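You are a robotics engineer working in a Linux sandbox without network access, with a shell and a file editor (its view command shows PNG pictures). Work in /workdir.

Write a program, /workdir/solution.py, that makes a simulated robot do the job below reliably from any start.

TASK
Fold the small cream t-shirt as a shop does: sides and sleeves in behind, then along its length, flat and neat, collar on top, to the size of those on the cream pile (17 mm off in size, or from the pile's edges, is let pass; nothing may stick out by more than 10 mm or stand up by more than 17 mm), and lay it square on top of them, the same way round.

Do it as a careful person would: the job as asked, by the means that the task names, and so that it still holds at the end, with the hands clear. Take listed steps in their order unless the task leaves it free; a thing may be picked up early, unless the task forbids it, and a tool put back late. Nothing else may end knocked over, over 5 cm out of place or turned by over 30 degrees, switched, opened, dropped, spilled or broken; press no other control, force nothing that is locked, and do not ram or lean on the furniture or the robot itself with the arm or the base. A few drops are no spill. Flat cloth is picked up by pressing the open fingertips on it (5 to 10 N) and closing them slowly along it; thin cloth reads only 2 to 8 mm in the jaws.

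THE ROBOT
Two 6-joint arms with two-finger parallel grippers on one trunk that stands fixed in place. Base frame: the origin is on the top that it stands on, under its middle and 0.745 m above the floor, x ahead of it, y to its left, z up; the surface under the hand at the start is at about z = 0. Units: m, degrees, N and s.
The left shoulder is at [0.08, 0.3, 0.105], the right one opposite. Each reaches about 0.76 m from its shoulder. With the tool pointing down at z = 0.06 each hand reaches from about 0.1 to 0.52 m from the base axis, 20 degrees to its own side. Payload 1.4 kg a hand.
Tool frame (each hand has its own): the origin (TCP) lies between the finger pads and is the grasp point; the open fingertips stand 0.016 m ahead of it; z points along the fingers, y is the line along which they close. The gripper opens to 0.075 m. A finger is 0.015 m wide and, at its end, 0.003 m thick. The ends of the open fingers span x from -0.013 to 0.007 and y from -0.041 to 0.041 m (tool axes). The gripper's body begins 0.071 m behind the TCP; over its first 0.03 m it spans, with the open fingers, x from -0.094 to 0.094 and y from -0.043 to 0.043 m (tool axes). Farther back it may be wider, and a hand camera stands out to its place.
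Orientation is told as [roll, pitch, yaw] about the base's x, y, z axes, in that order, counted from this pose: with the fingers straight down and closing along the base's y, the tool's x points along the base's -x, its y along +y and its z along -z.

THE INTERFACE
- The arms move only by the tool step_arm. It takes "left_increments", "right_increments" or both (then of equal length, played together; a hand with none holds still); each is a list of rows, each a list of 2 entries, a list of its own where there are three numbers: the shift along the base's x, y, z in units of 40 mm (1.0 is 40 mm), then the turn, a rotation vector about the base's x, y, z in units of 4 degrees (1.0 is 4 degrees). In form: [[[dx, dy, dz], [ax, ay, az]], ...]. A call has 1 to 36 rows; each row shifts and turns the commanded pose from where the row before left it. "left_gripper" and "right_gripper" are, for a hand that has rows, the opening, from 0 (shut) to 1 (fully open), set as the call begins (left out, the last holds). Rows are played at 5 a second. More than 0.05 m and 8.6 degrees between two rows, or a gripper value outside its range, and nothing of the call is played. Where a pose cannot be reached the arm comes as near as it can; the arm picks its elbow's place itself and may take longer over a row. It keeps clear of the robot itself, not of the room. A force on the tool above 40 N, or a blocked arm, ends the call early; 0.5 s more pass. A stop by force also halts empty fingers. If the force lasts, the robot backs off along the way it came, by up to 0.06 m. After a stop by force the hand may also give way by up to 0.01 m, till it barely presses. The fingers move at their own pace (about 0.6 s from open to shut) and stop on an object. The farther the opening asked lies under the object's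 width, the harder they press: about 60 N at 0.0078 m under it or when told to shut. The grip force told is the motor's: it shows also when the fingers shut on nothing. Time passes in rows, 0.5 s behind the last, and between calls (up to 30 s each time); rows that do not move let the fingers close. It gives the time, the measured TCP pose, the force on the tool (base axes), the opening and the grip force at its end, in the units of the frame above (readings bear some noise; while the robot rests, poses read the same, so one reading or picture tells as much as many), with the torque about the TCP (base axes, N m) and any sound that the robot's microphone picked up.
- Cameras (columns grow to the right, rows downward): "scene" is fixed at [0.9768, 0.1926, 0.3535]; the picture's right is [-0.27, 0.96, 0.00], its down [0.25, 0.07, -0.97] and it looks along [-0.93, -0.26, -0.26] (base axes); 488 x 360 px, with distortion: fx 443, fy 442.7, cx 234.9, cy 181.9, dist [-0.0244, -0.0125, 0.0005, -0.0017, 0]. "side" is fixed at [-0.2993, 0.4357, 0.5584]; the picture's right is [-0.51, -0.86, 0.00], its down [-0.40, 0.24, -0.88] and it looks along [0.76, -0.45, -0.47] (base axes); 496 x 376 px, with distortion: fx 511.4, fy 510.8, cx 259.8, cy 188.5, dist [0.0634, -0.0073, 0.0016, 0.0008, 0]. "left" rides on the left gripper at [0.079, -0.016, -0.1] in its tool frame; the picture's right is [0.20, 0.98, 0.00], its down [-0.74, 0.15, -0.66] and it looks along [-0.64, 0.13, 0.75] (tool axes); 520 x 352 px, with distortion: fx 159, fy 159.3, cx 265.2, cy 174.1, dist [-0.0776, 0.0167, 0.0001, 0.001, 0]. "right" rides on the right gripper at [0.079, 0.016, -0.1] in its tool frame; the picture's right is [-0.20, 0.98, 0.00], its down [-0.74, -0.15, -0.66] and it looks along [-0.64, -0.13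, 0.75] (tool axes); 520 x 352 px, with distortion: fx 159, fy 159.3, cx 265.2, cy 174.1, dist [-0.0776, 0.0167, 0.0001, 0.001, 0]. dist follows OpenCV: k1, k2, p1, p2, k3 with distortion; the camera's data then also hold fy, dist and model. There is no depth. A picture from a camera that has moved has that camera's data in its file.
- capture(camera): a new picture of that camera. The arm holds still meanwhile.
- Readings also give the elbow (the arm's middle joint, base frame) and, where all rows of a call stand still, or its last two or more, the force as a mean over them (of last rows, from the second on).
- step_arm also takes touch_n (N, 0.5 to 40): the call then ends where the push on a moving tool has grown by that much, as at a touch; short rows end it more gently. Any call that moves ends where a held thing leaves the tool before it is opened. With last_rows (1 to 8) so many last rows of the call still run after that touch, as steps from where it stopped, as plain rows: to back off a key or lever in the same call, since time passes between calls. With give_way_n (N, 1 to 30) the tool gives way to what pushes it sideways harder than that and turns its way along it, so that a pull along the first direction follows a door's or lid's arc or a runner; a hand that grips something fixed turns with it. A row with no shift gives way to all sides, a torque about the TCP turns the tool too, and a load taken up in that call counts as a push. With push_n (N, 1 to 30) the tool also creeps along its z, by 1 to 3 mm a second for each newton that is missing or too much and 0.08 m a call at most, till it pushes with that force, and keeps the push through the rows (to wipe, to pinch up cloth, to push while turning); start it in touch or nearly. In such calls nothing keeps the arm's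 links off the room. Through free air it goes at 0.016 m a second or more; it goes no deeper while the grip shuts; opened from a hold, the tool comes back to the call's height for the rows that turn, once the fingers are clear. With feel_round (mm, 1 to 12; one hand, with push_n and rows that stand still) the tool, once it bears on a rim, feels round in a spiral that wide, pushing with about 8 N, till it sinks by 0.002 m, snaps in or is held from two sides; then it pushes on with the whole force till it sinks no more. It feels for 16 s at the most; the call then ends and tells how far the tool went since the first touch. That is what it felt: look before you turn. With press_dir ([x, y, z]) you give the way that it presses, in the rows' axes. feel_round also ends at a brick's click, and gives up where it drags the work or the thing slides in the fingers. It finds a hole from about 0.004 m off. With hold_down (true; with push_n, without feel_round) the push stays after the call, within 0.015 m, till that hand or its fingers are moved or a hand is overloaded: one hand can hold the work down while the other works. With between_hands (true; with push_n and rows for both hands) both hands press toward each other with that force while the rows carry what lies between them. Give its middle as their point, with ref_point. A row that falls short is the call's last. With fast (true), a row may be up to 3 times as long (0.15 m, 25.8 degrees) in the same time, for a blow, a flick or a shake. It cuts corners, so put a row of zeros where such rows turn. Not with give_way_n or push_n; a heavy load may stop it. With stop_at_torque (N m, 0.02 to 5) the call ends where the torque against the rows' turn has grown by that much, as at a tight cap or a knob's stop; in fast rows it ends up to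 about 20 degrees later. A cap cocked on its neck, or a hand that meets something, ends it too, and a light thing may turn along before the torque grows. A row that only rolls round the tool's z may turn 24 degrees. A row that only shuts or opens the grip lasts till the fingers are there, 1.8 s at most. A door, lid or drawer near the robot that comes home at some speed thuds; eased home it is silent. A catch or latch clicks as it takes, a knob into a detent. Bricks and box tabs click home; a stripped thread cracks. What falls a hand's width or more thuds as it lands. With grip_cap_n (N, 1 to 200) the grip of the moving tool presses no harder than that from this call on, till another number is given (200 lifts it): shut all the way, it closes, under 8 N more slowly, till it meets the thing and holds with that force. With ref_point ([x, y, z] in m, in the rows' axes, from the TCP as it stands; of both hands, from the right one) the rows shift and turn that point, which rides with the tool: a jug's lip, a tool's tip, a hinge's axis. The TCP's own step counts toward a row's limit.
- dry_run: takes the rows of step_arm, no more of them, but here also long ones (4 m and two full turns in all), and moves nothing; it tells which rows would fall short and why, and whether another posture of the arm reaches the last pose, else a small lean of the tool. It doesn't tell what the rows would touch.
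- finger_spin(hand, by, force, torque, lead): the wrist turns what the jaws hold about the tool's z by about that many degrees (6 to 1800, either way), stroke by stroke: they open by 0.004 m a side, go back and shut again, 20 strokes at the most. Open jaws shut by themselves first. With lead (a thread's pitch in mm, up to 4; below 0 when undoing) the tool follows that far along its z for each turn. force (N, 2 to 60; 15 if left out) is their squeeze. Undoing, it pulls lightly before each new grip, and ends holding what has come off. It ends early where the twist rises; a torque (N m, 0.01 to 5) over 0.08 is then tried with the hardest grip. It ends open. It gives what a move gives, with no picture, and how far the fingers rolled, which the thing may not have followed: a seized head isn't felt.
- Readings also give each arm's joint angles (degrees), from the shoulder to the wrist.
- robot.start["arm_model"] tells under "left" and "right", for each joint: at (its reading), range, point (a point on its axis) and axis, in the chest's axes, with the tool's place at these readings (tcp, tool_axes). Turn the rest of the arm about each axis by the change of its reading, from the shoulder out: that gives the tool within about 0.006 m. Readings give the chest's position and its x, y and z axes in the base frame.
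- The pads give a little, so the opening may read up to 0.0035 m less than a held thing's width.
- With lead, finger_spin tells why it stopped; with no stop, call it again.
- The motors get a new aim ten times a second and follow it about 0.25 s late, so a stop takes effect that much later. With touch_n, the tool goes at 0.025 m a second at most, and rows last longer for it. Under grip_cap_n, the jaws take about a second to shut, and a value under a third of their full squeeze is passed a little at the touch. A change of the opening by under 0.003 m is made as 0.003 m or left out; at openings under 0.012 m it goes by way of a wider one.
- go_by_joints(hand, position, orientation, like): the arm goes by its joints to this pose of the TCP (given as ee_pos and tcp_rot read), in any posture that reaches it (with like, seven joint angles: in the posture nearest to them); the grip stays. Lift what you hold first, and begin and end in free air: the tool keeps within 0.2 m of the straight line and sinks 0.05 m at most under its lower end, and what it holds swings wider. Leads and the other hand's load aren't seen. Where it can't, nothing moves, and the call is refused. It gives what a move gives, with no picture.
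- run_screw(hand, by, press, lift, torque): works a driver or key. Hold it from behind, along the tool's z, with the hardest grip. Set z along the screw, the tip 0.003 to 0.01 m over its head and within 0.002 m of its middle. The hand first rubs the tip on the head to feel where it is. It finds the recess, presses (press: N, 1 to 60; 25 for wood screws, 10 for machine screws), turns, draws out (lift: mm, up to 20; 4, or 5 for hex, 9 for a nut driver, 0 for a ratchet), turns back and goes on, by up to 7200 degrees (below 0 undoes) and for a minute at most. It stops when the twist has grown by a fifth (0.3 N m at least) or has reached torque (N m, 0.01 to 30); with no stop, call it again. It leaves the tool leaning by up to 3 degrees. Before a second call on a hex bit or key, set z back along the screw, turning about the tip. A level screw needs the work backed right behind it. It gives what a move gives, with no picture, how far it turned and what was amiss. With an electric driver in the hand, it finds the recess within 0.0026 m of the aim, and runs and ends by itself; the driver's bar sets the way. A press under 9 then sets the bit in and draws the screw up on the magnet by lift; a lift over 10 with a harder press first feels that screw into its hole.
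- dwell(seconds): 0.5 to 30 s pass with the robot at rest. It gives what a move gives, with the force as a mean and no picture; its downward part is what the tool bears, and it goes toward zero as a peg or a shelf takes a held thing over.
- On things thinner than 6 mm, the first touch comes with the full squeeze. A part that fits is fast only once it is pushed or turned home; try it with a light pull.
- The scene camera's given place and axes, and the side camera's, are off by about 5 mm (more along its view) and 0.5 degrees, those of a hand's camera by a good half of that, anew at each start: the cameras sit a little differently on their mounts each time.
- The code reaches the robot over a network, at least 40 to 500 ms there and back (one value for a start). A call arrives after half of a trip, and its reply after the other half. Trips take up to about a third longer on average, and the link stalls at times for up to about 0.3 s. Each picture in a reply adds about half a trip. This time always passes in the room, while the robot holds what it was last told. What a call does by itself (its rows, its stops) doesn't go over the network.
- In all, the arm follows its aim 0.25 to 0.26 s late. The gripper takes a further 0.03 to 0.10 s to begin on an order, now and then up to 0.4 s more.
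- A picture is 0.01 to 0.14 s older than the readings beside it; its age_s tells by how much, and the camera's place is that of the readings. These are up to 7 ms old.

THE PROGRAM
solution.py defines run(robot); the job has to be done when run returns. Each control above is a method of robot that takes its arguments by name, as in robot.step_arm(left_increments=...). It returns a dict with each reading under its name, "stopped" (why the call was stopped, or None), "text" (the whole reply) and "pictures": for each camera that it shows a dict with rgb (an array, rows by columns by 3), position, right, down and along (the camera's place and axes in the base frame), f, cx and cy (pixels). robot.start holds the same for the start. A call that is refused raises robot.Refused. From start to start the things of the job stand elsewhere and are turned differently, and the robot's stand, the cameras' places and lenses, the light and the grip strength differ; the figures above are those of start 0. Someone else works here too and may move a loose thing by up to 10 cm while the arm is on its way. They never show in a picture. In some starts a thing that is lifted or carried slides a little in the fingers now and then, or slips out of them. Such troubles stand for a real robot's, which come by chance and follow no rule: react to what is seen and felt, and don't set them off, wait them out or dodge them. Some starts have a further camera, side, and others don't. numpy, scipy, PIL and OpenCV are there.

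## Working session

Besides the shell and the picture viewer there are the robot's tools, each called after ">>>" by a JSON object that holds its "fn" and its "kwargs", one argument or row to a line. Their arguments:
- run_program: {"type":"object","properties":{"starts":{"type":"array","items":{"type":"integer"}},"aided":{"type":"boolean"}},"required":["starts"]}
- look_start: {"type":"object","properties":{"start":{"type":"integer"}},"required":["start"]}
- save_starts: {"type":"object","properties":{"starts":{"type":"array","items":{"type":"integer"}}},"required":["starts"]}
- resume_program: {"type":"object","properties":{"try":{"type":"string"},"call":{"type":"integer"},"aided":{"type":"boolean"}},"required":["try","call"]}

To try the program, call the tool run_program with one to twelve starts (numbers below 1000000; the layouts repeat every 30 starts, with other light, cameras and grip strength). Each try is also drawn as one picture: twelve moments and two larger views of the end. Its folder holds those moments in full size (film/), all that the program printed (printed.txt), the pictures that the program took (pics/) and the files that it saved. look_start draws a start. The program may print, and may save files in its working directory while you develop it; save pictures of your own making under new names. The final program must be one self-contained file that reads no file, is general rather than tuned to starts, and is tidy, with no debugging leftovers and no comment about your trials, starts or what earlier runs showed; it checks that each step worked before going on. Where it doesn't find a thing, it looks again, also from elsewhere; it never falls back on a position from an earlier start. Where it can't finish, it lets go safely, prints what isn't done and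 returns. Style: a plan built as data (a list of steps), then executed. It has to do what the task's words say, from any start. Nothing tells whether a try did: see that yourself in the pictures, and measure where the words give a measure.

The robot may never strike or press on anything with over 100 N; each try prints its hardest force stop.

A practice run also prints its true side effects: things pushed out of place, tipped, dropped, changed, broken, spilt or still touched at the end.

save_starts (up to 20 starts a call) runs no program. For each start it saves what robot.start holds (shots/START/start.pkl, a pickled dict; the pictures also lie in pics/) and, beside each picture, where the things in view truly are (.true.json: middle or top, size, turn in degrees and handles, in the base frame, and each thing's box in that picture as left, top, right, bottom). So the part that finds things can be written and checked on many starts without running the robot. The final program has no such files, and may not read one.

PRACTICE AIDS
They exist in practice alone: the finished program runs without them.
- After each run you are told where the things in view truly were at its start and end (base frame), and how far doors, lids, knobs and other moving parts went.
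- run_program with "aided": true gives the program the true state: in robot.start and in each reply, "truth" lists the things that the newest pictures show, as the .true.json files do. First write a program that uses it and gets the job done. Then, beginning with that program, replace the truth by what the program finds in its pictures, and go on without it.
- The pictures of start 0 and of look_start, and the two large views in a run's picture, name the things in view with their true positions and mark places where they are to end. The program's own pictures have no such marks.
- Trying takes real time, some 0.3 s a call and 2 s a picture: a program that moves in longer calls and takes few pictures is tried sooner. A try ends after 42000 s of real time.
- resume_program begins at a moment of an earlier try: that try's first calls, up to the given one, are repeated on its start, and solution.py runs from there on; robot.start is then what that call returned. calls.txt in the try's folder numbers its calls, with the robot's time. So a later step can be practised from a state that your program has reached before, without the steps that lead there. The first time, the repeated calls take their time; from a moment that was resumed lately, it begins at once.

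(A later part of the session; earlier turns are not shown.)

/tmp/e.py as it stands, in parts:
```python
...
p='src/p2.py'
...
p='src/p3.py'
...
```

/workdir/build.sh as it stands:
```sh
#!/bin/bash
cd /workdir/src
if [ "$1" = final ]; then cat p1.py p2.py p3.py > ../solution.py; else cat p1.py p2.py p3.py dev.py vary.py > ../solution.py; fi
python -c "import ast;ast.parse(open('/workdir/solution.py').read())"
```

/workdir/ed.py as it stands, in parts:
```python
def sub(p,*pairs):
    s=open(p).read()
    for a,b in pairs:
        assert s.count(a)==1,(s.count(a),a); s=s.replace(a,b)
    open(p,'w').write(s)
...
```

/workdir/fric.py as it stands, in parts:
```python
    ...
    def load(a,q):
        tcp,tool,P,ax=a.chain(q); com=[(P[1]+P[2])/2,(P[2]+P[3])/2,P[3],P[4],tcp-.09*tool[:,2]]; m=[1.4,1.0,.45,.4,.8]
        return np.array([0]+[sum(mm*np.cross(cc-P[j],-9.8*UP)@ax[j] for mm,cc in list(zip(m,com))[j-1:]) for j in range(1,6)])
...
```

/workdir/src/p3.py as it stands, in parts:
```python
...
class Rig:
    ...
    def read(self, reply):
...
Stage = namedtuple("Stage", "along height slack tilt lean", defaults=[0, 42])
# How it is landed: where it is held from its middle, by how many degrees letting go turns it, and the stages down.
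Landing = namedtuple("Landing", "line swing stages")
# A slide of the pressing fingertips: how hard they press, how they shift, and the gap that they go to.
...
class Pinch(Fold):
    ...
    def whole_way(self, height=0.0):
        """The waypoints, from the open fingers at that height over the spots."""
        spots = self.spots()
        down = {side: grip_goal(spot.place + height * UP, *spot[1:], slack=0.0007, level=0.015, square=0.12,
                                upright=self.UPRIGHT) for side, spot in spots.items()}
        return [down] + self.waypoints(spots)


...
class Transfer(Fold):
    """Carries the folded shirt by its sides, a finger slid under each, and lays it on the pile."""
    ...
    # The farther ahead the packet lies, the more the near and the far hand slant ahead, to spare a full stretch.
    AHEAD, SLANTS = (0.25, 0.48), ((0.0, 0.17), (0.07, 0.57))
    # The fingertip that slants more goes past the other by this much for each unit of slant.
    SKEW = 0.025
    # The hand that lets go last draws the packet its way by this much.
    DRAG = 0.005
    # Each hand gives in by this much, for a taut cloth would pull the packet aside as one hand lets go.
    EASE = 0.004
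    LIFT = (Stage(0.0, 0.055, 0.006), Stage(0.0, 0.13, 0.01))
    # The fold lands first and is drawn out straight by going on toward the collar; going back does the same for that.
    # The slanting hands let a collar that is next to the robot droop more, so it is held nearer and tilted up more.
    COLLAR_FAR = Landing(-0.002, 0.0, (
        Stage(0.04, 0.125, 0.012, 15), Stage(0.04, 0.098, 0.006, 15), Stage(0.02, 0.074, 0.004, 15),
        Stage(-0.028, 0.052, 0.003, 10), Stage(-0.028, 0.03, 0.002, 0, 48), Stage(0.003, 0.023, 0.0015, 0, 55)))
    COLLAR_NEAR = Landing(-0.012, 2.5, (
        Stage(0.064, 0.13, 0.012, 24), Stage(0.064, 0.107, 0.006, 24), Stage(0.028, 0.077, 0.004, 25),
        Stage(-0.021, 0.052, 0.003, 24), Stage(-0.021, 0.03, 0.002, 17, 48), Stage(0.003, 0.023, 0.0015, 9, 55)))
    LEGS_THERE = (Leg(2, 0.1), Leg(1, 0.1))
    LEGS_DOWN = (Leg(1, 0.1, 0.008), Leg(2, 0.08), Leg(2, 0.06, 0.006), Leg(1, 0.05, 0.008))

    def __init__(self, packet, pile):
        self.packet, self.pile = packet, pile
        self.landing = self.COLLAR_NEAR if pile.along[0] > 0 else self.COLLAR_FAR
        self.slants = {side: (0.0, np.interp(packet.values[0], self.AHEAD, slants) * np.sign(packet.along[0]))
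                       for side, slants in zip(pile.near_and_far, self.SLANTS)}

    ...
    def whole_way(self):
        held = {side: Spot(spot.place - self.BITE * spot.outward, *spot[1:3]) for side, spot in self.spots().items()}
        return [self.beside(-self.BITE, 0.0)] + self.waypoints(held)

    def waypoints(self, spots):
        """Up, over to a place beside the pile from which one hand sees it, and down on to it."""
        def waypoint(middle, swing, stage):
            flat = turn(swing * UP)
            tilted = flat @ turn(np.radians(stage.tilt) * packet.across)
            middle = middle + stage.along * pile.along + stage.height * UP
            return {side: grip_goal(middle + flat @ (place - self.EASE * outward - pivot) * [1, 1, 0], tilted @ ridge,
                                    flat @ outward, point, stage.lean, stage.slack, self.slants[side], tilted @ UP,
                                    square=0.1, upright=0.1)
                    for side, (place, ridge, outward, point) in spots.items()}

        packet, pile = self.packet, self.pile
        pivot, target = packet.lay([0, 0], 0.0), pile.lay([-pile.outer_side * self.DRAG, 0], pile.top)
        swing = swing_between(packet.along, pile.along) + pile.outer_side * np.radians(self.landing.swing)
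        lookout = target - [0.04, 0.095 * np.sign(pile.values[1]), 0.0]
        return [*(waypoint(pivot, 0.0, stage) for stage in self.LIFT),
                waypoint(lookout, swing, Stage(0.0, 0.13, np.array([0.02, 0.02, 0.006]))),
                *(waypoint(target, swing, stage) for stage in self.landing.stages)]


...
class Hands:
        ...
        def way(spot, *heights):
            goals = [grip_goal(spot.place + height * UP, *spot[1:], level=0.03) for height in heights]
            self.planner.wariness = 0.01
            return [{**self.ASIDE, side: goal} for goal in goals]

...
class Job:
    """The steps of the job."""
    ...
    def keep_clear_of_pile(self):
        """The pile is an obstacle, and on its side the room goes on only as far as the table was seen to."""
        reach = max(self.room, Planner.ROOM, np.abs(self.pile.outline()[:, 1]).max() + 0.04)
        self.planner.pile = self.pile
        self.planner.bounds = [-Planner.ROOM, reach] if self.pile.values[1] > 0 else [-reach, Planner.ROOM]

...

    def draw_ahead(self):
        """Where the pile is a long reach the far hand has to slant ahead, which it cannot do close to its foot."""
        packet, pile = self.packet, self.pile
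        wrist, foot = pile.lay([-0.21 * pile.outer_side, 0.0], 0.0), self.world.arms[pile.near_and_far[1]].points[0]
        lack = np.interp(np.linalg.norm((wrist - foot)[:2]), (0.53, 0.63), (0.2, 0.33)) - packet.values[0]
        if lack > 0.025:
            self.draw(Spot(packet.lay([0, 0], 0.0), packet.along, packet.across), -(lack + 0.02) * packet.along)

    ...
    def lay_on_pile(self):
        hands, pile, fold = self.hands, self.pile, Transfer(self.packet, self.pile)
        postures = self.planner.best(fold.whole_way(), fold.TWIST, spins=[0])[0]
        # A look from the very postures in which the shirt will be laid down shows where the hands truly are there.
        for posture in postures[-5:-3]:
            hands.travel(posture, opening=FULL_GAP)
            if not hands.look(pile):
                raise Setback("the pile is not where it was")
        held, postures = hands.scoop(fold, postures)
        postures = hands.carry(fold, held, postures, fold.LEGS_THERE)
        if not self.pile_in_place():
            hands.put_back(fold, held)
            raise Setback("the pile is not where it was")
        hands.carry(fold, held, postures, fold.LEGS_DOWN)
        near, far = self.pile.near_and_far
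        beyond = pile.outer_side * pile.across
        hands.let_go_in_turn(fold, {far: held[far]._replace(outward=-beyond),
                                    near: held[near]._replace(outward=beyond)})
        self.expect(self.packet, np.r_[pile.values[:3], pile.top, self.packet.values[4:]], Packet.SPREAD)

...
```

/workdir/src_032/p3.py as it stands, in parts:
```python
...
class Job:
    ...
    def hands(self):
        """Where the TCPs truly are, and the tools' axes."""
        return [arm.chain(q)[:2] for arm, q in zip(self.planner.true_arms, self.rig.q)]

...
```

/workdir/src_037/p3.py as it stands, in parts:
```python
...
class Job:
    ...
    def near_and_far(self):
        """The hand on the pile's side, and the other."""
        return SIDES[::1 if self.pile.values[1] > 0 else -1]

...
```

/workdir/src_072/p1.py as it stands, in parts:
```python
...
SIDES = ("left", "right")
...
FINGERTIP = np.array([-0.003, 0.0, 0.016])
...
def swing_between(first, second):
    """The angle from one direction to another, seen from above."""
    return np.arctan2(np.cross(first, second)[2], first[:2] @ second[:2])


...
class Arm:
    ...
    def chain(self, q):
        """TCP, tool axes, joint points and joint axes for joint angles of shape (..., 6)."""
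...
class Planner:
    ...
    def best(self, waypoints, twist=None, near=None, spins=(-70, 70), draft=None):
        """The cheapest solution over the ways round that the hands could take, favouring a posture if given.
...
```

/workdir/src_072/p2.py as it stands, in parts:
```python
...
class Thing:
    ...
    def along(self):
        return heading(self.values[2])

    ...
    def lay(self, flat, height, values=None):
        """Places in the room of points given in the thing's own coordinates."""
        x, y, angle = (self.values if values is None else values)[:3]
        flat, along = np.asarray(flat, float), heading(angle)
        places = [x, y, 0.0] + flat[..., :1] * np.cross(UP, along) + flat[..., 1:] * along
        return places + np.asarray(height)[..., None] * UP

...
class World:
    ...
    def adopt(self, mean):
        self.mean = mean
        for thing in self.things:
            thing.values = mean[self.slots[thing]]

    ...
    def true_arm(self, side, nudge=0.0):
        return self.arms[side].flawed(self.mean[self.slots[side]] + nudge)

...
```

```bash
cd /workdir && export OMP_NUM_THREADS=1 OPENBLAS_NUM_THREADS=1 && rm -rf src_075 && cp -r src src_075 && python - <<'EOF'
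from ed import *
sub('src/p3.py',
("""# How it is landed: where it is held from its middle, by how many degrees letting go turns it, and the stages down.
Landing = namedtuple("Landing", "line swing stages")""",
"""# How it is landed: where it is held from its middle, the stages down, and by how many degrees it is swung against
# the turn that the hands give it, at an easy reach and at full stretch.
Landing = namedtuple("Landing", "line swings stages")"""),
("""    LIFT = (Stage(0.0, 0.055, 0.006), Stage(0.0, 0.13, 0.01))
""","""    # The far wrist's distance from its arm's foot at an easy reach and at full stretch.
    REACHES = (0.53, 0.63)
    LIFT = (Stage(0.0, 0.055, 0.006), Stage(0.0, 0.13, 0.01))
"""),
("Landing(-0.002, 0.0, (","Landing(-0.002, (0.0, -5.0), ("),
("Landing(-0.012, 2.5, (","Landing(-0.012, (2.5, 2.5), ("),
("""    def __init__(self, packet, pile):
        self.packet, self.pile = packet, pile
        self.landing = self.COLLAR_NEAR if pile.along[0] > 0 else self.COLLAR_FAR
""","""    def __init__(self, packet, pile, reach):
        self.packet, self.pile = packet, pile
        self.landing = self.COLLAR_NEAR if pile.along[0] > 0 else self.COLLAR_FAR
        self.swing = pile.outer_side * np.radians(np.interp(reach, self.REACHES, self.landing.swings))
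"""),
("swing_between(packet.along, pile.along) + pile.outer_side * np.radians(self.landing.swing)","swing_between(packet.along, pile.along) + self.swing"),
("""    def draw_ahead(self):
        \"\"\"Where the pile is a long reach the far hand has to slant ahead, which it cannot do close to its foot.\"\"\"
        packet, pile = self.packet, self.pile
        wrist, foot = pile.lay([-0.21 * pile.outer_side, 0.0], 0.0), self.world.arms[pile.near_and_far[1]].points[0]
        lack = np.interp(np.linalg.norm((wrist - foot)[:2]), (0.53, 0.63), (0.2, 0.33)) - packet.values[0]
""","""    def reach_to_pile(self):
        \"\"\"How far the far wrist will be from its arm's foot as the shirt is laid on the pile.\"\"\"
        pile = self.pile
        wrist, foot = pile.lay([-0.21 * pile.outer_side, 0.0], 0.0), self.world.arms[pile.near_and_far[1]].points[0]
        return np.linalg.norm((wrist - foot)[:2])

    def draw_ahead(self):
        \"\"\"Where the pile is a long reach the far hand has to slant ahead, which it cannot do close to its foot.\"\"\"
        packet = self.packet
        lack = np.interp(self.reach_to_pile(), Transfer.REACHES, (0.2, 0.33)) - packet.values[0]
"""),
("Transfer(self.packet, self.pile)","Transfer(self.packet, self.pile, self.reach_to_pile())"),
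)
sub('src/p3.py',("""# How it is landed: where it is held from its middle, the stages down, and by how many degrees it is swung against
# the turn that the hands give it, at an easy reach and at full stretch.""","""# How it is landed: where it is held from its middle, by how many degrees it is swung against the turn that the hands
# give it (at an easy reach and at full stretch), and the stages down."""))
EOF
cat > t21.py <<'EOF'
import pickle,sys,glob,json,numpy as np
np.set_printoptions(precision=1,suppress=True,linewidth=200)
exec(''.join(open('/workdir/src/%s.py'%n).read() for n in ('p1','p2','p3')),globals())
class R:
    Refused=Exception
    def __init__(s,st): s.start=st
def job(r):
    S=pickle.load(open('runs/%s/job10.pkl'%r,'rb')); j=Job(R(S['start'])); W,g=j.world,j.hands.rig
    W.adopt(S['mean']); W.cov,W.last_q=S['cov'],S['last_q']; j.room=S.get('room',.515); g.read(S['reply']); j.planner.true_arms=[W.true_arm(s) for s in SIDES]; j.keep_clear_of_pile(); return j
for r in sys.argv[1:]:
    j=job(r)
    for reach in (0,j.reach_to_pile()):
        f=Transfer(j.packet,j.pile,reach); way=f.whole_way(); P,c=j.planner.best(way,f.TWIST,spins=[0]); out=[]
        for i in (-3,-1):
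            for k,s in enumerate(SIDES):
                tcp,tool=j.planner.true_arms[k].chain(P[i,k])[:2]; out.append((tcp+tool@FINGERTIP-way[i][s].place)*1e3)
        print(r,'reach %.3f swing %.1f cost %.0f'%(reach,np.degrees(f.swing),c),*out,'far q',np.degrees(P[-3,1]),np.degrees(P[-1,1]))
for l in range(30):
    T=json.load(open(glob.glob('shots/%d/pics/*scene.true.json'%l)[0])); T=T if isinstance(T,list) else T.get('things',T); p=[x for x in T if x['name'].startswith('folded')]
    if p: j.pile.values[:3]=*p[0]['centre'][:2],np.radians(p[0]['yaw']+270); print(l,'FN'[int(j.pile.along[0]>0)],'%.2f'%j.reach_to_pile(),end='; ')
EOF
python t21.py 065_start190 065_start191 065_start208
```

```text
065_start190 reach 0.000 swing -0.0 cost 85 [ 0.  -0.3  0.3] [-0.4 -0.3 -0.4] [ 0.  -0.   0.1] [-0.  -0.  -0.1] far q [46.9 68.5 31.9 20.1 55.4 56.8] [47.5 69.7 34.4 22.8 49.6 61.9]
065_start190 reach 0.568 swing 1.9 cost 87 [ 0.  -0.3  0.3] [-0.4 -0.4 -0.4] [ 0.  -0.   0.1] [-0.  -0.  -0.1] far q [46.5 69.3 31.9 17.8 53.3 57. ] [47.  71.1 33.3 20.9 47.1 62.1]
065_start191 reach 0.000 swing -0.0 cost 77 [ 0.1 -0.4  0.3] [-1.2 -0.9 -0.4] [ 0.  -0.1  0.1] [-0.1 -0.1 -0.1] far q [43.7 74.4 31.7  2.5 46.4 63. ] [43.2 78.3 31.9  1.5 35.9 71.6]
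065_start191 reach 0.592 swing 3.1 cost 90 [ 0.1 -0.4  0.3] [-1.4 -1.1 -0.4] [ 0.  -0.1  0.1] [-0.2 -0.1 -0.1] far q [43.6 75.1 31.7 -0.1 46.1 63.6] [43.1 79.3 31.9 -2.  35.5 73.2]
065_start208 reach 0.000 swing -0.0 cost 69 [-0.  -0.3  0.3] [-0.8 -0.9 -0.4] [-0.  -0.1  0.1] [-0.  -0.1 -0.1] far q [47.7 72.6 31.8  6.4 47.1 55.7] [46.6 76.  31.9  8.1 36.2 63.1]
065_start208 reach 0.628 swing 4.9 cost 86 [-0.  -0.3  0.3] [-1.  -1.2 -0.4] [-0.  -0.1  0.1] [-0.1 -0.1 -0.1] far q [47.5 73.7 31.7  2.4 46.4 56.3] [46.4 77.7 31.9  1.8 35.  66.2]
0 N 0.58; 1 F 0.43; 2 N 0.54; 3 F 0.51; 4 F 0.47; 5 F 0.41; 6 F 0.39; 7 F 0.47; 8 F 0.50; 9 F 0.45; 10 F 0.56; 11 F 0.60; 12 N 0.55; 13 F 0.45; 14 F 0.39; 15 N 0.58; 16 F 0.37; 17 F 0.53; 18 F 0.49; 19 F 0.40; 20 N 0.55; 21 F 0.49; 22 F 0.47; 23 F 0.49; 24 F 0.48; 25 F 0.46; 26 F 0.47; 27 F 0.45; 28 F 0.63; 29 N 0.61; 
```

```bash
cd /workdir && ./build.sh final && diff solution.py sol_075.py | grep -c '^[<>]'; awk 'length>120' solution.py | wc -l; cp solution.py sol_076.py
```

```text
29
0
```

>>> {"fn": "run_program", "kwargs": {
  "starts": [392,395,398,399,400,401,403,406,408,411,413,418],
  "aided": false
}}

```text
start 392: the program ran to its end; ended at 292 s after 192 calls; force stops 0; side effects: none; picture: runs/076_start392/film.png
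truly, at the start (base frame, m): small cream t-shirt middle [0.301, 0.078, 0.002], its own corners (two of the hem, then the upper outer ends) [[0.54, -0.078, 0.002], [0.524, 0.255, 0.002], [0.174, 0.324, 0.003], [0.198, -0.18, 0.003]], the middle of its top edge [0.098, 0.068, 0.002], 100% lying open; folded cream t-shirt middle [0.336, -0.307, 0.031], turned 69.0 degrees; folded cream t-shirt middle [0.342, -0.303, 0.01], turned 67.0 degrees; paper offcut middle [0.37, 0.53, 0.015], its own corners [[0.427, 0.495, 0.015], [0.432, 0.555, 0.015], [0.313, 0.565, 0.015], [0.308, 0.505, 0.015]], 100% lying open; blank watercolour sheet middle [0.355, 0.68, 0.015], its own corners [[0.445, 0.625, 0.015], [0.439, 0.744, 0.015], [0.265, 0.735, 0.015], [0.271, 0.616, 0.015]], 100% lying open
truly, at the end (base frame, m): small cream t-shirt middle [0.35, -0.311, 0.056], its own corners (two of the hem, then the upper outer ends) [[0.282, -0.305, 0.054], [0.323, -0.295, 0.058], [0.27, -0.34, 0.061], [0.304, -0.24, 0.045]], the middle of its top edge [0.235, -0.288, 0.043], 27% lying open; folded cream t-shirt middle [0.336, -0.308, 0.031], turned 69.0 degrees; folded cream t-shirt middle [0.342, -0.303, 0.01], turned 67.0 degrees; paper offcut middle [0.37, 0.53, 0.015], its own corners [[0.427, 0.495, 0.015], [0.432, 0.555, 0.015], [0.313, 0.565, 0.015], [0.308, 0.505, 0.015]], 100% lying open
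Not done as asked: it is 4 mm off in size, 9 mm off the pile's edges, 47 mm thicker than the others.

start 395: the program ran to its end; ended at 346 s after 203 calls; force stops 0; side effects: none; picture: runs/076_start395/film.png
truly, at the start (base frame, m): small cream t-shirt middle [0.428, -0.133, 0.002], its own corners (two of the hem, then the upper outer ends) [[0.209, 0.049, 0.002], [0.186, -0.283, 0.002], [0.525, -0.393, 0.003], [0.56, 0.11, 0.003]], the middle of its top edge [0.63, -0.148, 0.002], 100% lying open; folded cream t-shirt middle [0.275, 0.284, 0.031], turned -112.0 degrees; folded cream t-shirt middle [0.269, 0.281, 0.01], turned -114.0 degrees; paper offcut middle [0.28, -0.58, 0.015], its own corners [[0.223, -0.545, 0.015], [0.218, -0.605, 0.015], [0.337, -0.615, 0.015], [0.342, -0.555, 0.015]], 100% lying open; desk fan middle [0.702, -0.595, 0.215], turned -20.0 degrees
truly, at the end (base frame, m): small cream t-shirt middle [0.265, 0.285, 0.057], its own corners (two of the hem, then the upper outer ends) [[0.31, 0.305, 0.055], [0.277, 0.254, 0.053], [0.322, 0.315, 0.062], [0.303, 0.216, 0.055]], the middle of its top edge [0.373, 0.243, 0.043], 26% lying open; folded cream t-shirt middle [0.275, 0.284, 0.031], turned -112.0 degrees; folded cream t-shirt middle [0.269, 0.281, 0.01], turned -114.0 degrees; paper offcut middle [0.28, -0.58, 0.015], its own corners [[0.223, -0.545, 0.015], [0.218, -0.605, 0.015], [0.337, -0.615, 0.015], [0.342, -0.555, 0.015]], 100% lying open
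The shirt lies folded on the pile: it is 6 mm off in size, 8 mm off the pile's edges, 12 mm thicker than the others.

start 398: the program ran to its end; ended at 316 s after 192 calls; force stops 0; side effects: none; picture: runs/076_start398/film.png
truly, at the start (base frame, m): small cream t-shirt middle [0.354, -0.103, 0.002], its own corners (two of the hem, then the upper outer ends) [[0.117, 0.056, 0.002], [0.129, -0.277, 0.002], [0.478, -0.351, 0.003], [0.46, 0.153, 0.003]], the middle of its top edge [0.557, -0.096, 0.002], 100% lying open; folded cream t-shirt middle [0.303, 0.349, 0.031], turned -94.0 degrees; folded cream t-shirt middle [0.302, 0.337, 0.01], turned -96.0 degrees; paper offcut middle [0.23, -0.53, 0.015], its own corners [[0.173, -0.495, 0.015], [0.168, -0.555, 0.015], [0.287, -0.565, 0.015], [0.292, -0.505, 0.015]], 100% lying open; desk fan middle [0.652, -0.545, 0.215], turned -20.0 degrees; desk fan speed dial middle [0.628, -0.611, 0.062], turned to 0.0 degrees (shut 0.0, open 120.0); desk fan vanes middle [0.637, -0.585, 0.28], turned to 0.0 degrees (shut 0.0, open 180.0); blank watercolour sheet middle [0.245, -0.68, 0.015], its own corners [[0.155, -0.625, 0.015], [0.161, -0.744, 0.015], [0.335, -0.735, 0.015], [0.329, -0.616, 0.015]], 100% lying open
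truly, at the end (base frame, m): small cream t-shirt middle [0.286, 0.354, 0.053], its own corners (two of the hem, then the upper outer ends) [[0.326, 0.371, 0.051], [0.35, 0.33, 0.05], [0.352, 0.395, 0.054], [0.363, 0.335, 0.047]], the middle of its top edge [0.404, 0.343, 0.043], 29% lying open; folded cream t-shirt middle [0.303, 0.349, 0.031], turned -94.0 degrees; folded cream t-shirt middle [0.302, 0.337, 0.01], turned -96.0 degrees; paper offcut middle [0.23, -0.53, 0.015], its own corners [[0.173, -0.495, 0.015], [0.168, -0.555, 0.015], [0.287, -0.565, 0.015], [0.292, -0.505, 0.015]], 100% lying open; desk fan middle [0.652, -0.545, 0.215], turned -20.0 degrees; desk fan vanes middle [0.637, -0.585, 0.28], turned to 0.0 degrees (shut 0.0, open 180.0)
truly, parts that move: desk fan speed dial turns from 0 (shut) to 120 (open) degrees: 0 at the start, 0 to 0 on the way, 0 at the end; desk fan vanes turns from 0 (shut) to 180 (open) degrees: 0 at the start, 0 to 0 on the way, 0 at the end
The shirt lies folded on the pile: it is 10 mm off in size, 14 mm off the pile's edges, 9 mm thicker than the others.

start 399: the program ran to its end; ended at 319 s after 200 calls; force stops 0; side effects: none; picture: runs/076_start399/film.png
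truly, at the start (base frame, m): small cream t-shirt middle [0.396, -0.146, 0.002], its own corners (two of the hem, then the upper outer ends) [[0.183, 0.044, 0.002], [0.148, -0.287, 0.002], [0.483, -0.408, 0.003], [0.537, 0.093, 0.003]], the middle of its top edge [0.598, -0.167, 0.002], 100% lying open; folded cream t-shirt middle [0.305, 0.273, 0.031], turned -83.0 degrees; folded cream t-shirt middle [0.307, 0.269, 0.01], turned -85.0 degrees; paper offcut middle [0.28, -0.58, 0.015], its own corners [[0.223, -0.545, 0.015], [0.218, -0.605, 0.015], [0.337, -0.615, 0.015], [0.342, -0.555, 0.015]], 100% lying open; desk fan middle [0.702, -0.595, 0.215], turned -20.0 degrees
truly, at the end (base frame, m): small cream t-shirt middle [0.289, 0.263, 0.055], its own corners (two of the hem, then the upper outer ends) [[0.329, 0.272, 0.056], [0.329, 0.247, 0.053], [0.353, 0.311, 0.051], [0.356, 0.221, 0.046]], the middle of its top edge [0.405, 0.296, 0.043], 28% lying open; folded cream t-shirt middle [0.304, 0.272, 0.031], turned -83.0 degrees; folded cream t-shirt middle [0.307, 0.268, 0.01], turned -85.0 degrees; paper offcut middle [0.28, -0.58, 0.015], its own corners [[0.223, -0.545, 0.015], [0.218, -0.605, 0.015], [0.337, -0.615, 0.015], [0.342, -0.555, 0.015]], 100% lying open
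truly, parts that move: desk fan vanes turns from 0 (shut) to 180 (open) degrees: 0 at the start, 0 to 0 on the way, 0 at the end
The shirt lies folded on the pile: it is 7 mm off in size, 5 mm off the pile's edges, 11 mm thicker than the others.

start 400: the program ran to its end; ended at 310 s after 203 calls; force stops 0; side effects: none; picture: runs/076_start400/film.png
truly, at the start (base frame, m): small cream t-shirt middle [0.397, -0.111, 0.002], its own corners (two of the hem, then the upper outer ends) [[0.168, 0.058, 0.002], [0.164, -0.275, 0.002], [0.509, -0.365, 0.003], [0.515, 0.14, 0.003]], the middle of its top edge [0.6, -0.114, 0.002], 100% lying open; folded cream t-shirt middle [0.382, 0.346, 0.031], turned -83.0 degrees; folded cream t-shirt middle [0.384, 0.342, 0.01], turned -86.0 degrees; paper offcut middle [0.23, -0.53, 0.015], its own corners [[0.173, -0.495, 0.015], [0.168, -0.555, 0.015], [0.287, -0.565, 0.015], [0.292, -0.505, 0.015]], 100% lying open; desk fan middle [0.652, -0.545, 0.215], turned -20.0 degrees; desk fan speed dial middle [0.628, -0.611, 0.062], turned to 0.0 degrees (shut 0.0, open 120.0); desk fan vanes middle [0.637, -0.585, 0.28], turned to 0.0 degrees (shut 0.0, open 180.0); blank watercolour sheet middle [0.245, -0.68, 0.015], its own corners [[0.155, -0.625, 0.015], [0.161, -0.744, 0.015], [0.335, -0.735, 0.015], [0.329, -0.616, 0.015]], 100% lying open
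truly, at the end (base frame, m): small cream t-shirt middle [0.36, 0.343, 0.054], its own corners (two of the hem, then the upper outer ends) [[0.42, 0.387, 0.052], [0.416, 0.329, 0.05], [0.413, 0.391, 0.061], [0.431, 0.329, 0.046]], the middle of its top edge [0.478, 0.356, 0.043], 28% lying open; folded cream t-shirt middle [0.381, 0.345, 0.031], turned -83.0 degrees; folded cream t-shirt middle [0.384, 0.341, 0.01], turned -85.0 degrees; paper offcut middle [0.23, -0.53, 0.015], its own corners [[0.173, -0.495, 0.015], [0.168, -0.555, 0.015], [0.287, -0.565, 0.015], [0.292, -0.505, 0.015]], 100% lying open; desk fan middle [0.652, -0.545, 0.215], turned -20.0 degrees; desk fan vanes middle [0.637, -0.585, 0.28], turned to 0.0 degrees (shut 0.0, open 180.0)
truly, parts that move: desk fan speed dial turns from 0 (shut) to 120 (open) degrees: 0 at the start, 0 to 0 on the way, 0 at the end; desk fan vanes turns from 0 (shut) to 180 (open) degrees: 0 at the start, 0 to 0 on the way, 0 at the end
The shirt lies folded on the pile: it is 7 mm off in size, 9 mm off the pile's edges, 9 mm thicker than the others.

start 401: the program ran to its end; ended at 402 s after 227 calls; force stops 0; side effects: none; picture: runs/076_start401/film.png
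truly, at the start (base frame, m): small cream t-shirt middle [0.363, -0.091, 0.002], its own corners (two of the hem, then the upper outer ends) [[0.126, 0.068, 0.002], [0.137, -0.264, 0.002], [0.486, -0.339, 0.003], [0.47, 0.165, 0.003]], the middle of its top edge [0.566, -0.084, 0.002], 100% lying open; folded cream t-shirt middle [0.401, 0.331, 0.031], turned -70.0 degrees; folded cream t-shirt middle [0.403, 0.325, 0.01], turned -73.0 degrees; paper offcut middle [0.23, -0.53, 0.015], its own corners [[0.173, -0.495, 0.015], [0.168, -0.555, 0.015], [0.287, -0.565, 0.015], [0.292, -0.505, 0.015]], 100% lying open; desk fan middle [0.652, -0.545, 0.215], turned -20.0 degrees; desk fan speed dial middle [0.628, -0.611, 0.062], turned to 0.0 degrees (shut 0.0, open 120.0); desk fan vanes middle [0.637, -0.585, 0.28], turned to 0.0 degrees (shut 0.0, open 180.0); blank watercolour sheet middle [0.245, -0.68, 0.015], its own corners [[0.155, -0.625, 0.015], [0.161, -0.744, 0.015], [0.335, -0.735, 0.015], [0.329, -0.616, 0.015]], 100% lying open
truly, at the end (base frame, m): small cream t-shirt middle [0.384, 0.321, 0.054], its own corners (two of the hem, then the upper outer ends) [[0.436, 0.378, 0.052], [0.428, 0.311, 0.055], [0.434, 0.383, 0.061], [0.463, 0.301, 0.043]], the middle of its top edge [0.492, 0.374, 0.043], 28% lying open; folded cream t-shirt middle [0.4, 0.33, 0.031], turned -70.0 degrees; folded cream t-shirt middle [0.403, 0.324, 0.01], turned -73.0 degrees; paper offcut middle [0.23, -0.53, 0.015], its own corners [[0.173, -0.495, 0.015], [0.168, -0.555, 0.015], [0.287, -0.565, 0.015], [0.292, -0.505, 0.015]], 100% lying open; desk fan middle [0.652, -0.545, 0.215], turned -20.0 degrees; desk fan vanes middle [0.637, -0.585, 0.28], turned to 0.0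 degrees (shut 0.0, open 180.0)
truly, parts that move: desk fan speed dial turns from 0 (shut) to 120 (open) degrees: 0 at the start, 0 to 0 on the way, 0 at the end; desk fan vanes turns from 0 (shut) to 180 (open) degrees: 0 at the start, 0 to 0 on the way, 0 at the end
The shirt lies folded on the pile: it is 5 mm off in size, 7 mm off the pile's edges, 13 mm thicker than the others.

start 403: the program ran to its end; ended at 354 s after 204 calls; force stops 0; side effects: none; picture: runs/076_start403/film.png
truly, at the start (base frame, m): small cream t-shirt middle [0.401, -0.145, 0.002], its own corners (two of the hem, then the upper outer ends) [[0.152, -0.007, 0.002], [0.191, -0.338, 0.002], [0.544, -0.382, 0.003], [0.485, 0.119, 0.003]], the middle of its top edge [0.603, -0.122, 0.002], 100% lying open; folded cream t-shirt middle [0.277, 0.301, 0.031], turned -87.0 degrees; folded cream t-shirt middle [0.278, 0.294, 0.01], turned -90.0 degrees; paper offcut middle [0.28, -0.58, 0.015], its own corners [[0.223, -0.545, 0.015], [0.218, -0.605, 0.015], [0.337, -0.615, 0.015], [0.342, -0.555, 0.015]], 100% lying open; desk fan middle [0.702, -0.595, 0.215], turned -20.0 degrees
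truly, at the end (base frame, m): small cream t-shirt middle [0.261, 0.295, 0.054], its own corners (two of the hem, then the upper outer ends) [[0.286, 0.306, 0.053], [0.329, 0.273, 0.048], [0.315, 0.345, 0.058], [0.338, 0.257, 0.047]], the middle of its top edge [0.382, 0.303, 0.043], 28% lying open; folded cream t-shirt middle [0.277, 0.302, 0.031], turned -87.0 degrees; folded cream t-shirt middle [0.278, 0.294, 0.01], turned -90.0 degrees; paper offcut middle [0.28, -0.58, 0.015], its own corners [[0.223, -0.545, 0.015], [0.218, -0.605, 0.015], [0.337, -0.615, 0.015], [0.342, -0.555, 0.015]], 100% lying open
The shirt lies folded on the pile: it is 6 mm off in size, 8 mm off the pile's edges, 11 mm thicker than the others.

start 406: the program ran to its end; ended at 330 s after 210 calls; force stops 0; side effects: none; picture: runs/076_start406/film.png
truly, at the start (base frame, m): small cream t-shirt middle [0.427, -0.122, 0.002], its own corners (two of the hem, then the upper outer ends) [[0.19, 0.037, 0.002], [0.202, -0.296, 0.002], [0.551, -0.37, 0.003], [0.533, 0.134, 0.003]], the middle of its top edge [0.63, -0.115, 0.002], 100% lying open; folded cream t-shirt middle [0.279, 0.221, 0.031], turned -94.0 degrees; folded cream t-shirt middle [0.277, 0.209, 0.01], turned -97.0 degrees; paper offcut middle [0.28, -0.58, 0.015], its own corners [[0.223, -0.545, 0.015], [0.218, -0.605, 0.015], [0.337, -0.615, 0.015], [0.342, -0.555, 0.015]], 100% lying open; desk fan middle [0.702, -0.595, 0.215], turned -20.0 degrees
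truly, at the end (base frame, m): small cream t-shirt middle [0.268, 0.218, 0.054], its own corners (two of the hem, then the upper outer ends) [[0.308, 0.228, 0.057], [0.322, 0.213, 0.051], [0.34, 0.257, 0.048], [0.329, 0.184, 0.046]], the middle of its top edge [0.391, 0.21, 0.043], 28% lying open; folded cream t-shirt middle [0.279, 0.221, 0.031], turned -94.0 degrees; folded cream t-shirt middle [0.277, 0.209, 0.01], turned -97.0 degrees; paper offcut middle [0.28, -0.58, 0.015], its own corners [[0.223, -0.545, 0.015], [0.218, -0.605, 0.015], [0.337, -0.615, 0.015], [0.342, -0.555, 0.015]], 100% lying open
The shirt lies folded on the pile: it is 7 mm off in size, 12 mm off the pile's edges, 14 mm thicker than the others.

start 408: the program ran to its end; ended at 301 s after 192 calls; force stops 0; side effects: none; picture: runs/076_start408/film.png
truly, at the start (base frame, m): small cream t-shirt middle [0.374, -0.066, 0.002], its own corners (two of the hem, then the upper outer ends) [[0.127, 0.075, 0.002], [0.161, -0.256, 0.002], [0.514, -0.306, 0.003], [0.462, 0.196, 0.003]], the middle of its top edge [0.576, -0.046, 0.002], 100% lying open; folded cream t-shirt middle [0.275, 0.348, 0.031], turned -90.0 degrees; folded cream t-shirt middle [0.274, 0.339, 0.01], turned -92.0 degrees; paper offcut middle [0.23, -0.53, 0.015], its own corners [[0.173, -0.495, 0.015], [0.168, -0.555, 0.015], [0.287, -0.565, 0.015], [0.292, -0.505, 0.015]], 100% lying open; desk fan middle [0.652, -0.545, 0.215], turned -20.0 degrees; desk fan speed dial middle [0.628, -0.611, 0.062], turned to 0.0 degrees (shut 0.0, open 120.0); desk fan vanes middle [0.637, -0.585, 0.28], turned to 0.0 degrees (shut 0.0, open 180.0); blank watercolour sheet middle [0.245, -0.68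, 0.015], its own corners [[0.155, -0.625, 0.015], [0.161, -0.744, 0.015], [0.335, -0.735, 0.015], [0.329, -0.616, 0.015]], 100% lying open
truly, at the end (base frame, m): small cream t-shirt middle [0.248, 0.348, 0.055], its own corners (two of the hem, then the upper outer ends) [[0.286, 0.363, 0.059], [0.279, 0.325, 0.052], [0.308, 0.389, 0.059], [0.31, 0.293, 0.051]], the middle of its top edge [0.366, 0.355, 0.049], 27% lying open; folded cream t-shirt middle [0.274, 0.348, 0.031], turned -90.0 degrees; folded cream t-shirt middle [0.274, 0.339, 0.01], turned -93.0 degrees; paper offcut middle [0.23, -0.53, 0.015], its own corners [[0.173, -0.495, 0.015], [0.168, -0.555, 0.015], [0.287, -0.565, 0.015], [0.292, -0.505, 0.015]], 100% lying open; desk fan middle [0.652, -0.545, 0.215], turned -20.0 degrees; desk fan vanes middle [0.637, -0.585, 0.28], turned to 0.0 degrees (shut 0.0, open 180.0)
truly, parts that move: desk fan speed dial turns from 0 (shut) to 120 (open) degrees: 0 at the start, 0 to 0 on the way, 0 at the end; desk fan vanes turns from 0 (shut) to 180 (open) degrees: 0 at the start, 0 to 0 on the way, 0 at the end
The shirt lies folded on the pile: it is 5 mm off in size, 15 mm off the pile's edges, 11 mm thicker than the others.

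start 411: the program ran to its end; ended at 319 s after 203 calls; force stops 0; side effects: none; picture: runs/076_start411/film.png
truly, at the start (base frame, m): small cream t-shirt middle [0.387, -0.09, 0.002], its own corners (two of the hem, then the upper outer ends) [[0.136, 0.044, 0.002], [0.18, -0.286, 0.002], [0.534, -0.325, 0.003], [0.467, 0.175, 0.003]], the middle of its top edge [0.588, -0.063, 0.002], 100% lying open; folded cream t-shirt middle [0.279, 0.316, 0.031], turned -76.0 degrees; folded cream t-shirt middle [0.281, 0.314, 0.01], turned -79.0 degrees; paper offcut middle [0.23, -0.53, 0.015], its own corners [[0.173, -0.495, 0.015], [0.168, -0.555, 0.015], [0.287, -0.565, 0.015], [0.292, -0.505, 0.015]], 100% lying open; desk fan middle [0.652, -0.545, 0.215], turned -20.0 degrees; desk fan speed dial middle [0.628, -0.611, 0.062], turned to 0.0 degrees (shut 0.0, open 120.0); desk fan vanes middle [0.637, -0.585, 0.28], turned to 0.0 degrees (shut 0.0, open 180.0); blank watercolour sheet middle [0.245, -0.68, 0.015], its own corners [[0.155, -0.625, 0.015], [0.161, -0.744, 0.015], [0.335, -0.735, 0.015], [0.329, -0.616, 0.015]], 100% lying open
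truly, at the end (base frame, m): small cream t-shirt middle [0.269, 0.315, 0.054], its own corners (two of the hem, then the upper outer ends) [[0.298, 0.359, 0.06], [0.33, 0.287, 0.05], [0.314, 0.352, 0.065], [0.345, 0.305, 0.048]], the middle of its top edge [0.385, 0.325, 0.043], 29% lying open; folded cream t-shirt middle [0.279, 0.316, 0.031], turned -76.0 degrees; folded cream t-shirt middle [0.281, 0.314, 0.01], turned -79.0 degrees; paper offcut middle [0.23, -0.53, 0.015], its own corners [[0.173, -0.495, 0.015], [0.168, -0.555, 0.015], [0.287, -0.565, 0.015], [0.292, -0.505, 0.015]], 100% lying open; desk fan middle [0.652, -0.545, 0.215], turned -20.0 degrees; desk fan vanes middle [0.637, -0.585, 0.28], turned to 0.0 degrees (shut 0.0, open 180.0)
truly, parts that move: desk fan speed dial turns from 0 (shut) to 120 (open) degrees: 0 at the start, 0 to 0 on the way, 0 at the end; desk fan vanes turns from 0 (shut) to 180 (open) degrees: 0 at the start, 0 to 0 on the way, 0 at the end
The shirt lies folded on the pile: it is 13 mm off in size, 9 mm off the pile's edges, 15 mm thicker than the others.

start 413: the program ran to its end; ended at 306 s after 193 calls; force stops 0; side effects: none; picture: runs/076_start413/film.png
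truly, at the start (base frame, m): small cream t-shirt middle [0.391, -0.118, 0.002], its own corners (two of the hem, then the upper outer ends) [[0.18, 0.074, 0.002], [0.142, -0.256, 0.002], [0.476, -0.382, 0.003], [0.534, 0.12, 0.003]], the middle of its top edge [0.593, -0.141, 0.002], 100% lying open; folded cream t-shirt middle [0.27, 0.332, 0.031], turned -82.0 degrees; folded cream t-shirt middle [0.272, 0.329, 0.01], turned -84.0 degrees; paper offcut middle [0.28, -0.58, 0.015], its own corners [[0.223, -0.545, 0.015], [0.218, -0.605, 0.015], [0.337, -0.615, 0.015], [0.342, -0.555, 0.015]], 100% lying open; desk fan middle [0.702, -0.595, 0.215], turned -20.0 degrees
truly, at the end (base frame, m): small cream t-shirt middle [0.254, 0.335, 0.055], its own corners (two of the hem, then the upper outer ends) [[0.274, 0.351, 0.055], [0.31, 0.321, 0.051], [0.313, 0.381, 0.054], [0.325, 0.305, 0.043]], the middle of its top edge [0.369, 0.356, 0.043], 27% lying open; folded cream t-shirt middle [0.27, 0.332, 0.031], turned -82.0 degrees; folded cream t-shirt middle [0.272, 0.329, 0.01], turned -84.0 degrees; paper offcut middle [0.28, -0.58, 0.015], its own corners [[0.223, -0.545, 0.015], [0.218, -0.605, 0.015], [0.337, -0.615, 0.015], [0.342, -0.555, 0.015]], 100% lying open
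The shirt lies folded on the pile: it is 8 mm off in size, 13 mm off the pile's edges, 11 mm thicker than the others.

start 418: the program ran to its end; ended at 358 s after 210 calls; force stops 0; side effects: none; picture: runs/076_start418/film.png
truly, at the start (base frame, m): small cream t-shirt middle [0.381, -0.081, 0.002], its own corners (two of the hem, then the upper outer ends) [[0.12, 0.033, 0.002], [0.19, -0.292, 0.002], [0.546, -0.303, 0.003], [0.44, 0.19, 0.003]], the middle of its top edge [0.579, -0.038, 0.002], 100% lying open; folded cream t-shirt middle [0.355, 0.35, 0.031], turned -57.0 degrees; folded cream t-shirt middle [0.357, 0.339, 0.01], turned -59.0 degrees; paper offcut middle [0.23, -0.53, 0.015], its own corners [[0.173, -0.495, 0.015], [0.168, -0.555, 0.015], [0.287, -0.565, 0.015], [0.292, -0.505, 0.015]], 100% lying open; desk fan middle [0.652, -0.545, 0.215], turned -20.0 degrees; desk fan speed dial middle [0.628, -0.611, 0.062], turned to 0.0 degrees (shut 0.0, open 120.0); desk fan vanes middle [0.637, -0.585, 0.28], turned to 0.0 degrees (shut 0.0, open 180.0); blank watercolour sheet middle [0.245, -0.68, 0.015], its own corners [[0.155, -0.625, 0.015], [0.161, -0.744, 0.015], [0.335, -0.735, 0.015], [0.329, -0.616, 0.015]], 100% lying open
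truly, at the end (base frame, m): small cream t-shirt middle [0.337, 0.338, 0.054], its own corners (two of the hem, then the upper outer ends) [[0.369, 0.392, 0.043], [0.376, 0.35, 0.051], [0.372, 0.411, 0.048], [0.411, 0.334, 0.043]], the middle of its top edge [0.426, 0.391, 0.043], 27% lying open; folded cream t-shirt middle [0.355, 0.345, 0.031], turned -55.0 degrees; folded cream t-shirt middle [0.358, 0.334, 0.01], turned -58.0 degrees; paper offcut middle [0.23, -0.53, 0.015], its own corners [[0.173, -0.495, 0.015], [0.168, -0.555, 0.015], [0.287, -0.565, 0.015], [0.292, -0.505, 0.015]], 100% lying open; desk fan middle [0.652, -0.545, 0.215], turned -20.0 degrees; desk fan vanes middle [0.637, -0.585, 0.28], turned to 0.0 degrees (shut 0.0, open 180.0)
truly, parts that move: desk fan speed dial turns from 0 (shut) to 120 (open) degrees: 0 at the start, 0 to 0 on the way, 0 at the end; desk fan vanes turns from 0 (shut) to 180 (open) degrees: 0 at the start, 0 to 0 on the way, 0 at the end
The shirt lies folded on the pile: it is 4 mm off in size, 5 mm off the pile's edges, 16 mm thicker than the others.
```

```bash
cd /workdir && export OMP_NUM_THREADS=1 OPENBLAS_NUM_THREADS=1 && cmp solution.py sol_076.py && cat endv.py && python endv.py v/e1.jpg 076s392 076s395 076s398 076s399 076s400 076s401; python endv.py v/e2.jpg 076s403 076s406 076s408 076s411 076s413 076s418; ls runs | tail -15
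```

```text
# endv.py out runs... -> the two last hand views, cropped round the print
import sys,glob,cv2,numpy as np
rows=[]; S=400
for run in sys.argv[2:]:
    d='runs/'+run.replace('s','_start'); fs=sorted(glob.glob(d+'/pics/*.png'))[-2:]; ims=[]
    for f in fs:
        im=cv2.imread(f); L=np.log(cv2.GaussianBlur(im.astype(np.float32),(0,0),1)+4); p=np.clip(L[...,0]-1.5*L[...,1]+.5*L[...,2]-.1,0,.2)*(im.max(2)>70); p=cv2.GaussianBlur(p,(0,0),14); y,x=np.unravel_index(p.argmax(),p.shape); s=S/210
        im=cv2.warpAffine(im,np.array([[s,0,S/2-s*x],[0,s,S/2-s*y]]),(S,S),flags=cv2.INTER_CUBIC); im=np.clip(im*(240/np.percentile(im,98)),0,255).astype(np.uint8); cv2.putText(im,run,(4,16),0,.5,(255,255,0),1); ims.append(im)
    rows.append(np.hstack(ims))
while len(rows)%2: rows.append(0*rows[0])
cv2.imwrite(sys.argv[1],np.vstack([np.hstack(rows[i:i+2]) for i in range(0,len(rows),2)]),[1,88])
075_start379
075_start380
075_start388
076_start392
076_start395
076_start398
076_start399
076_start400
076_start401
076_start403
076_start406
076_start408
076_start411
076_start413
076_start418
```

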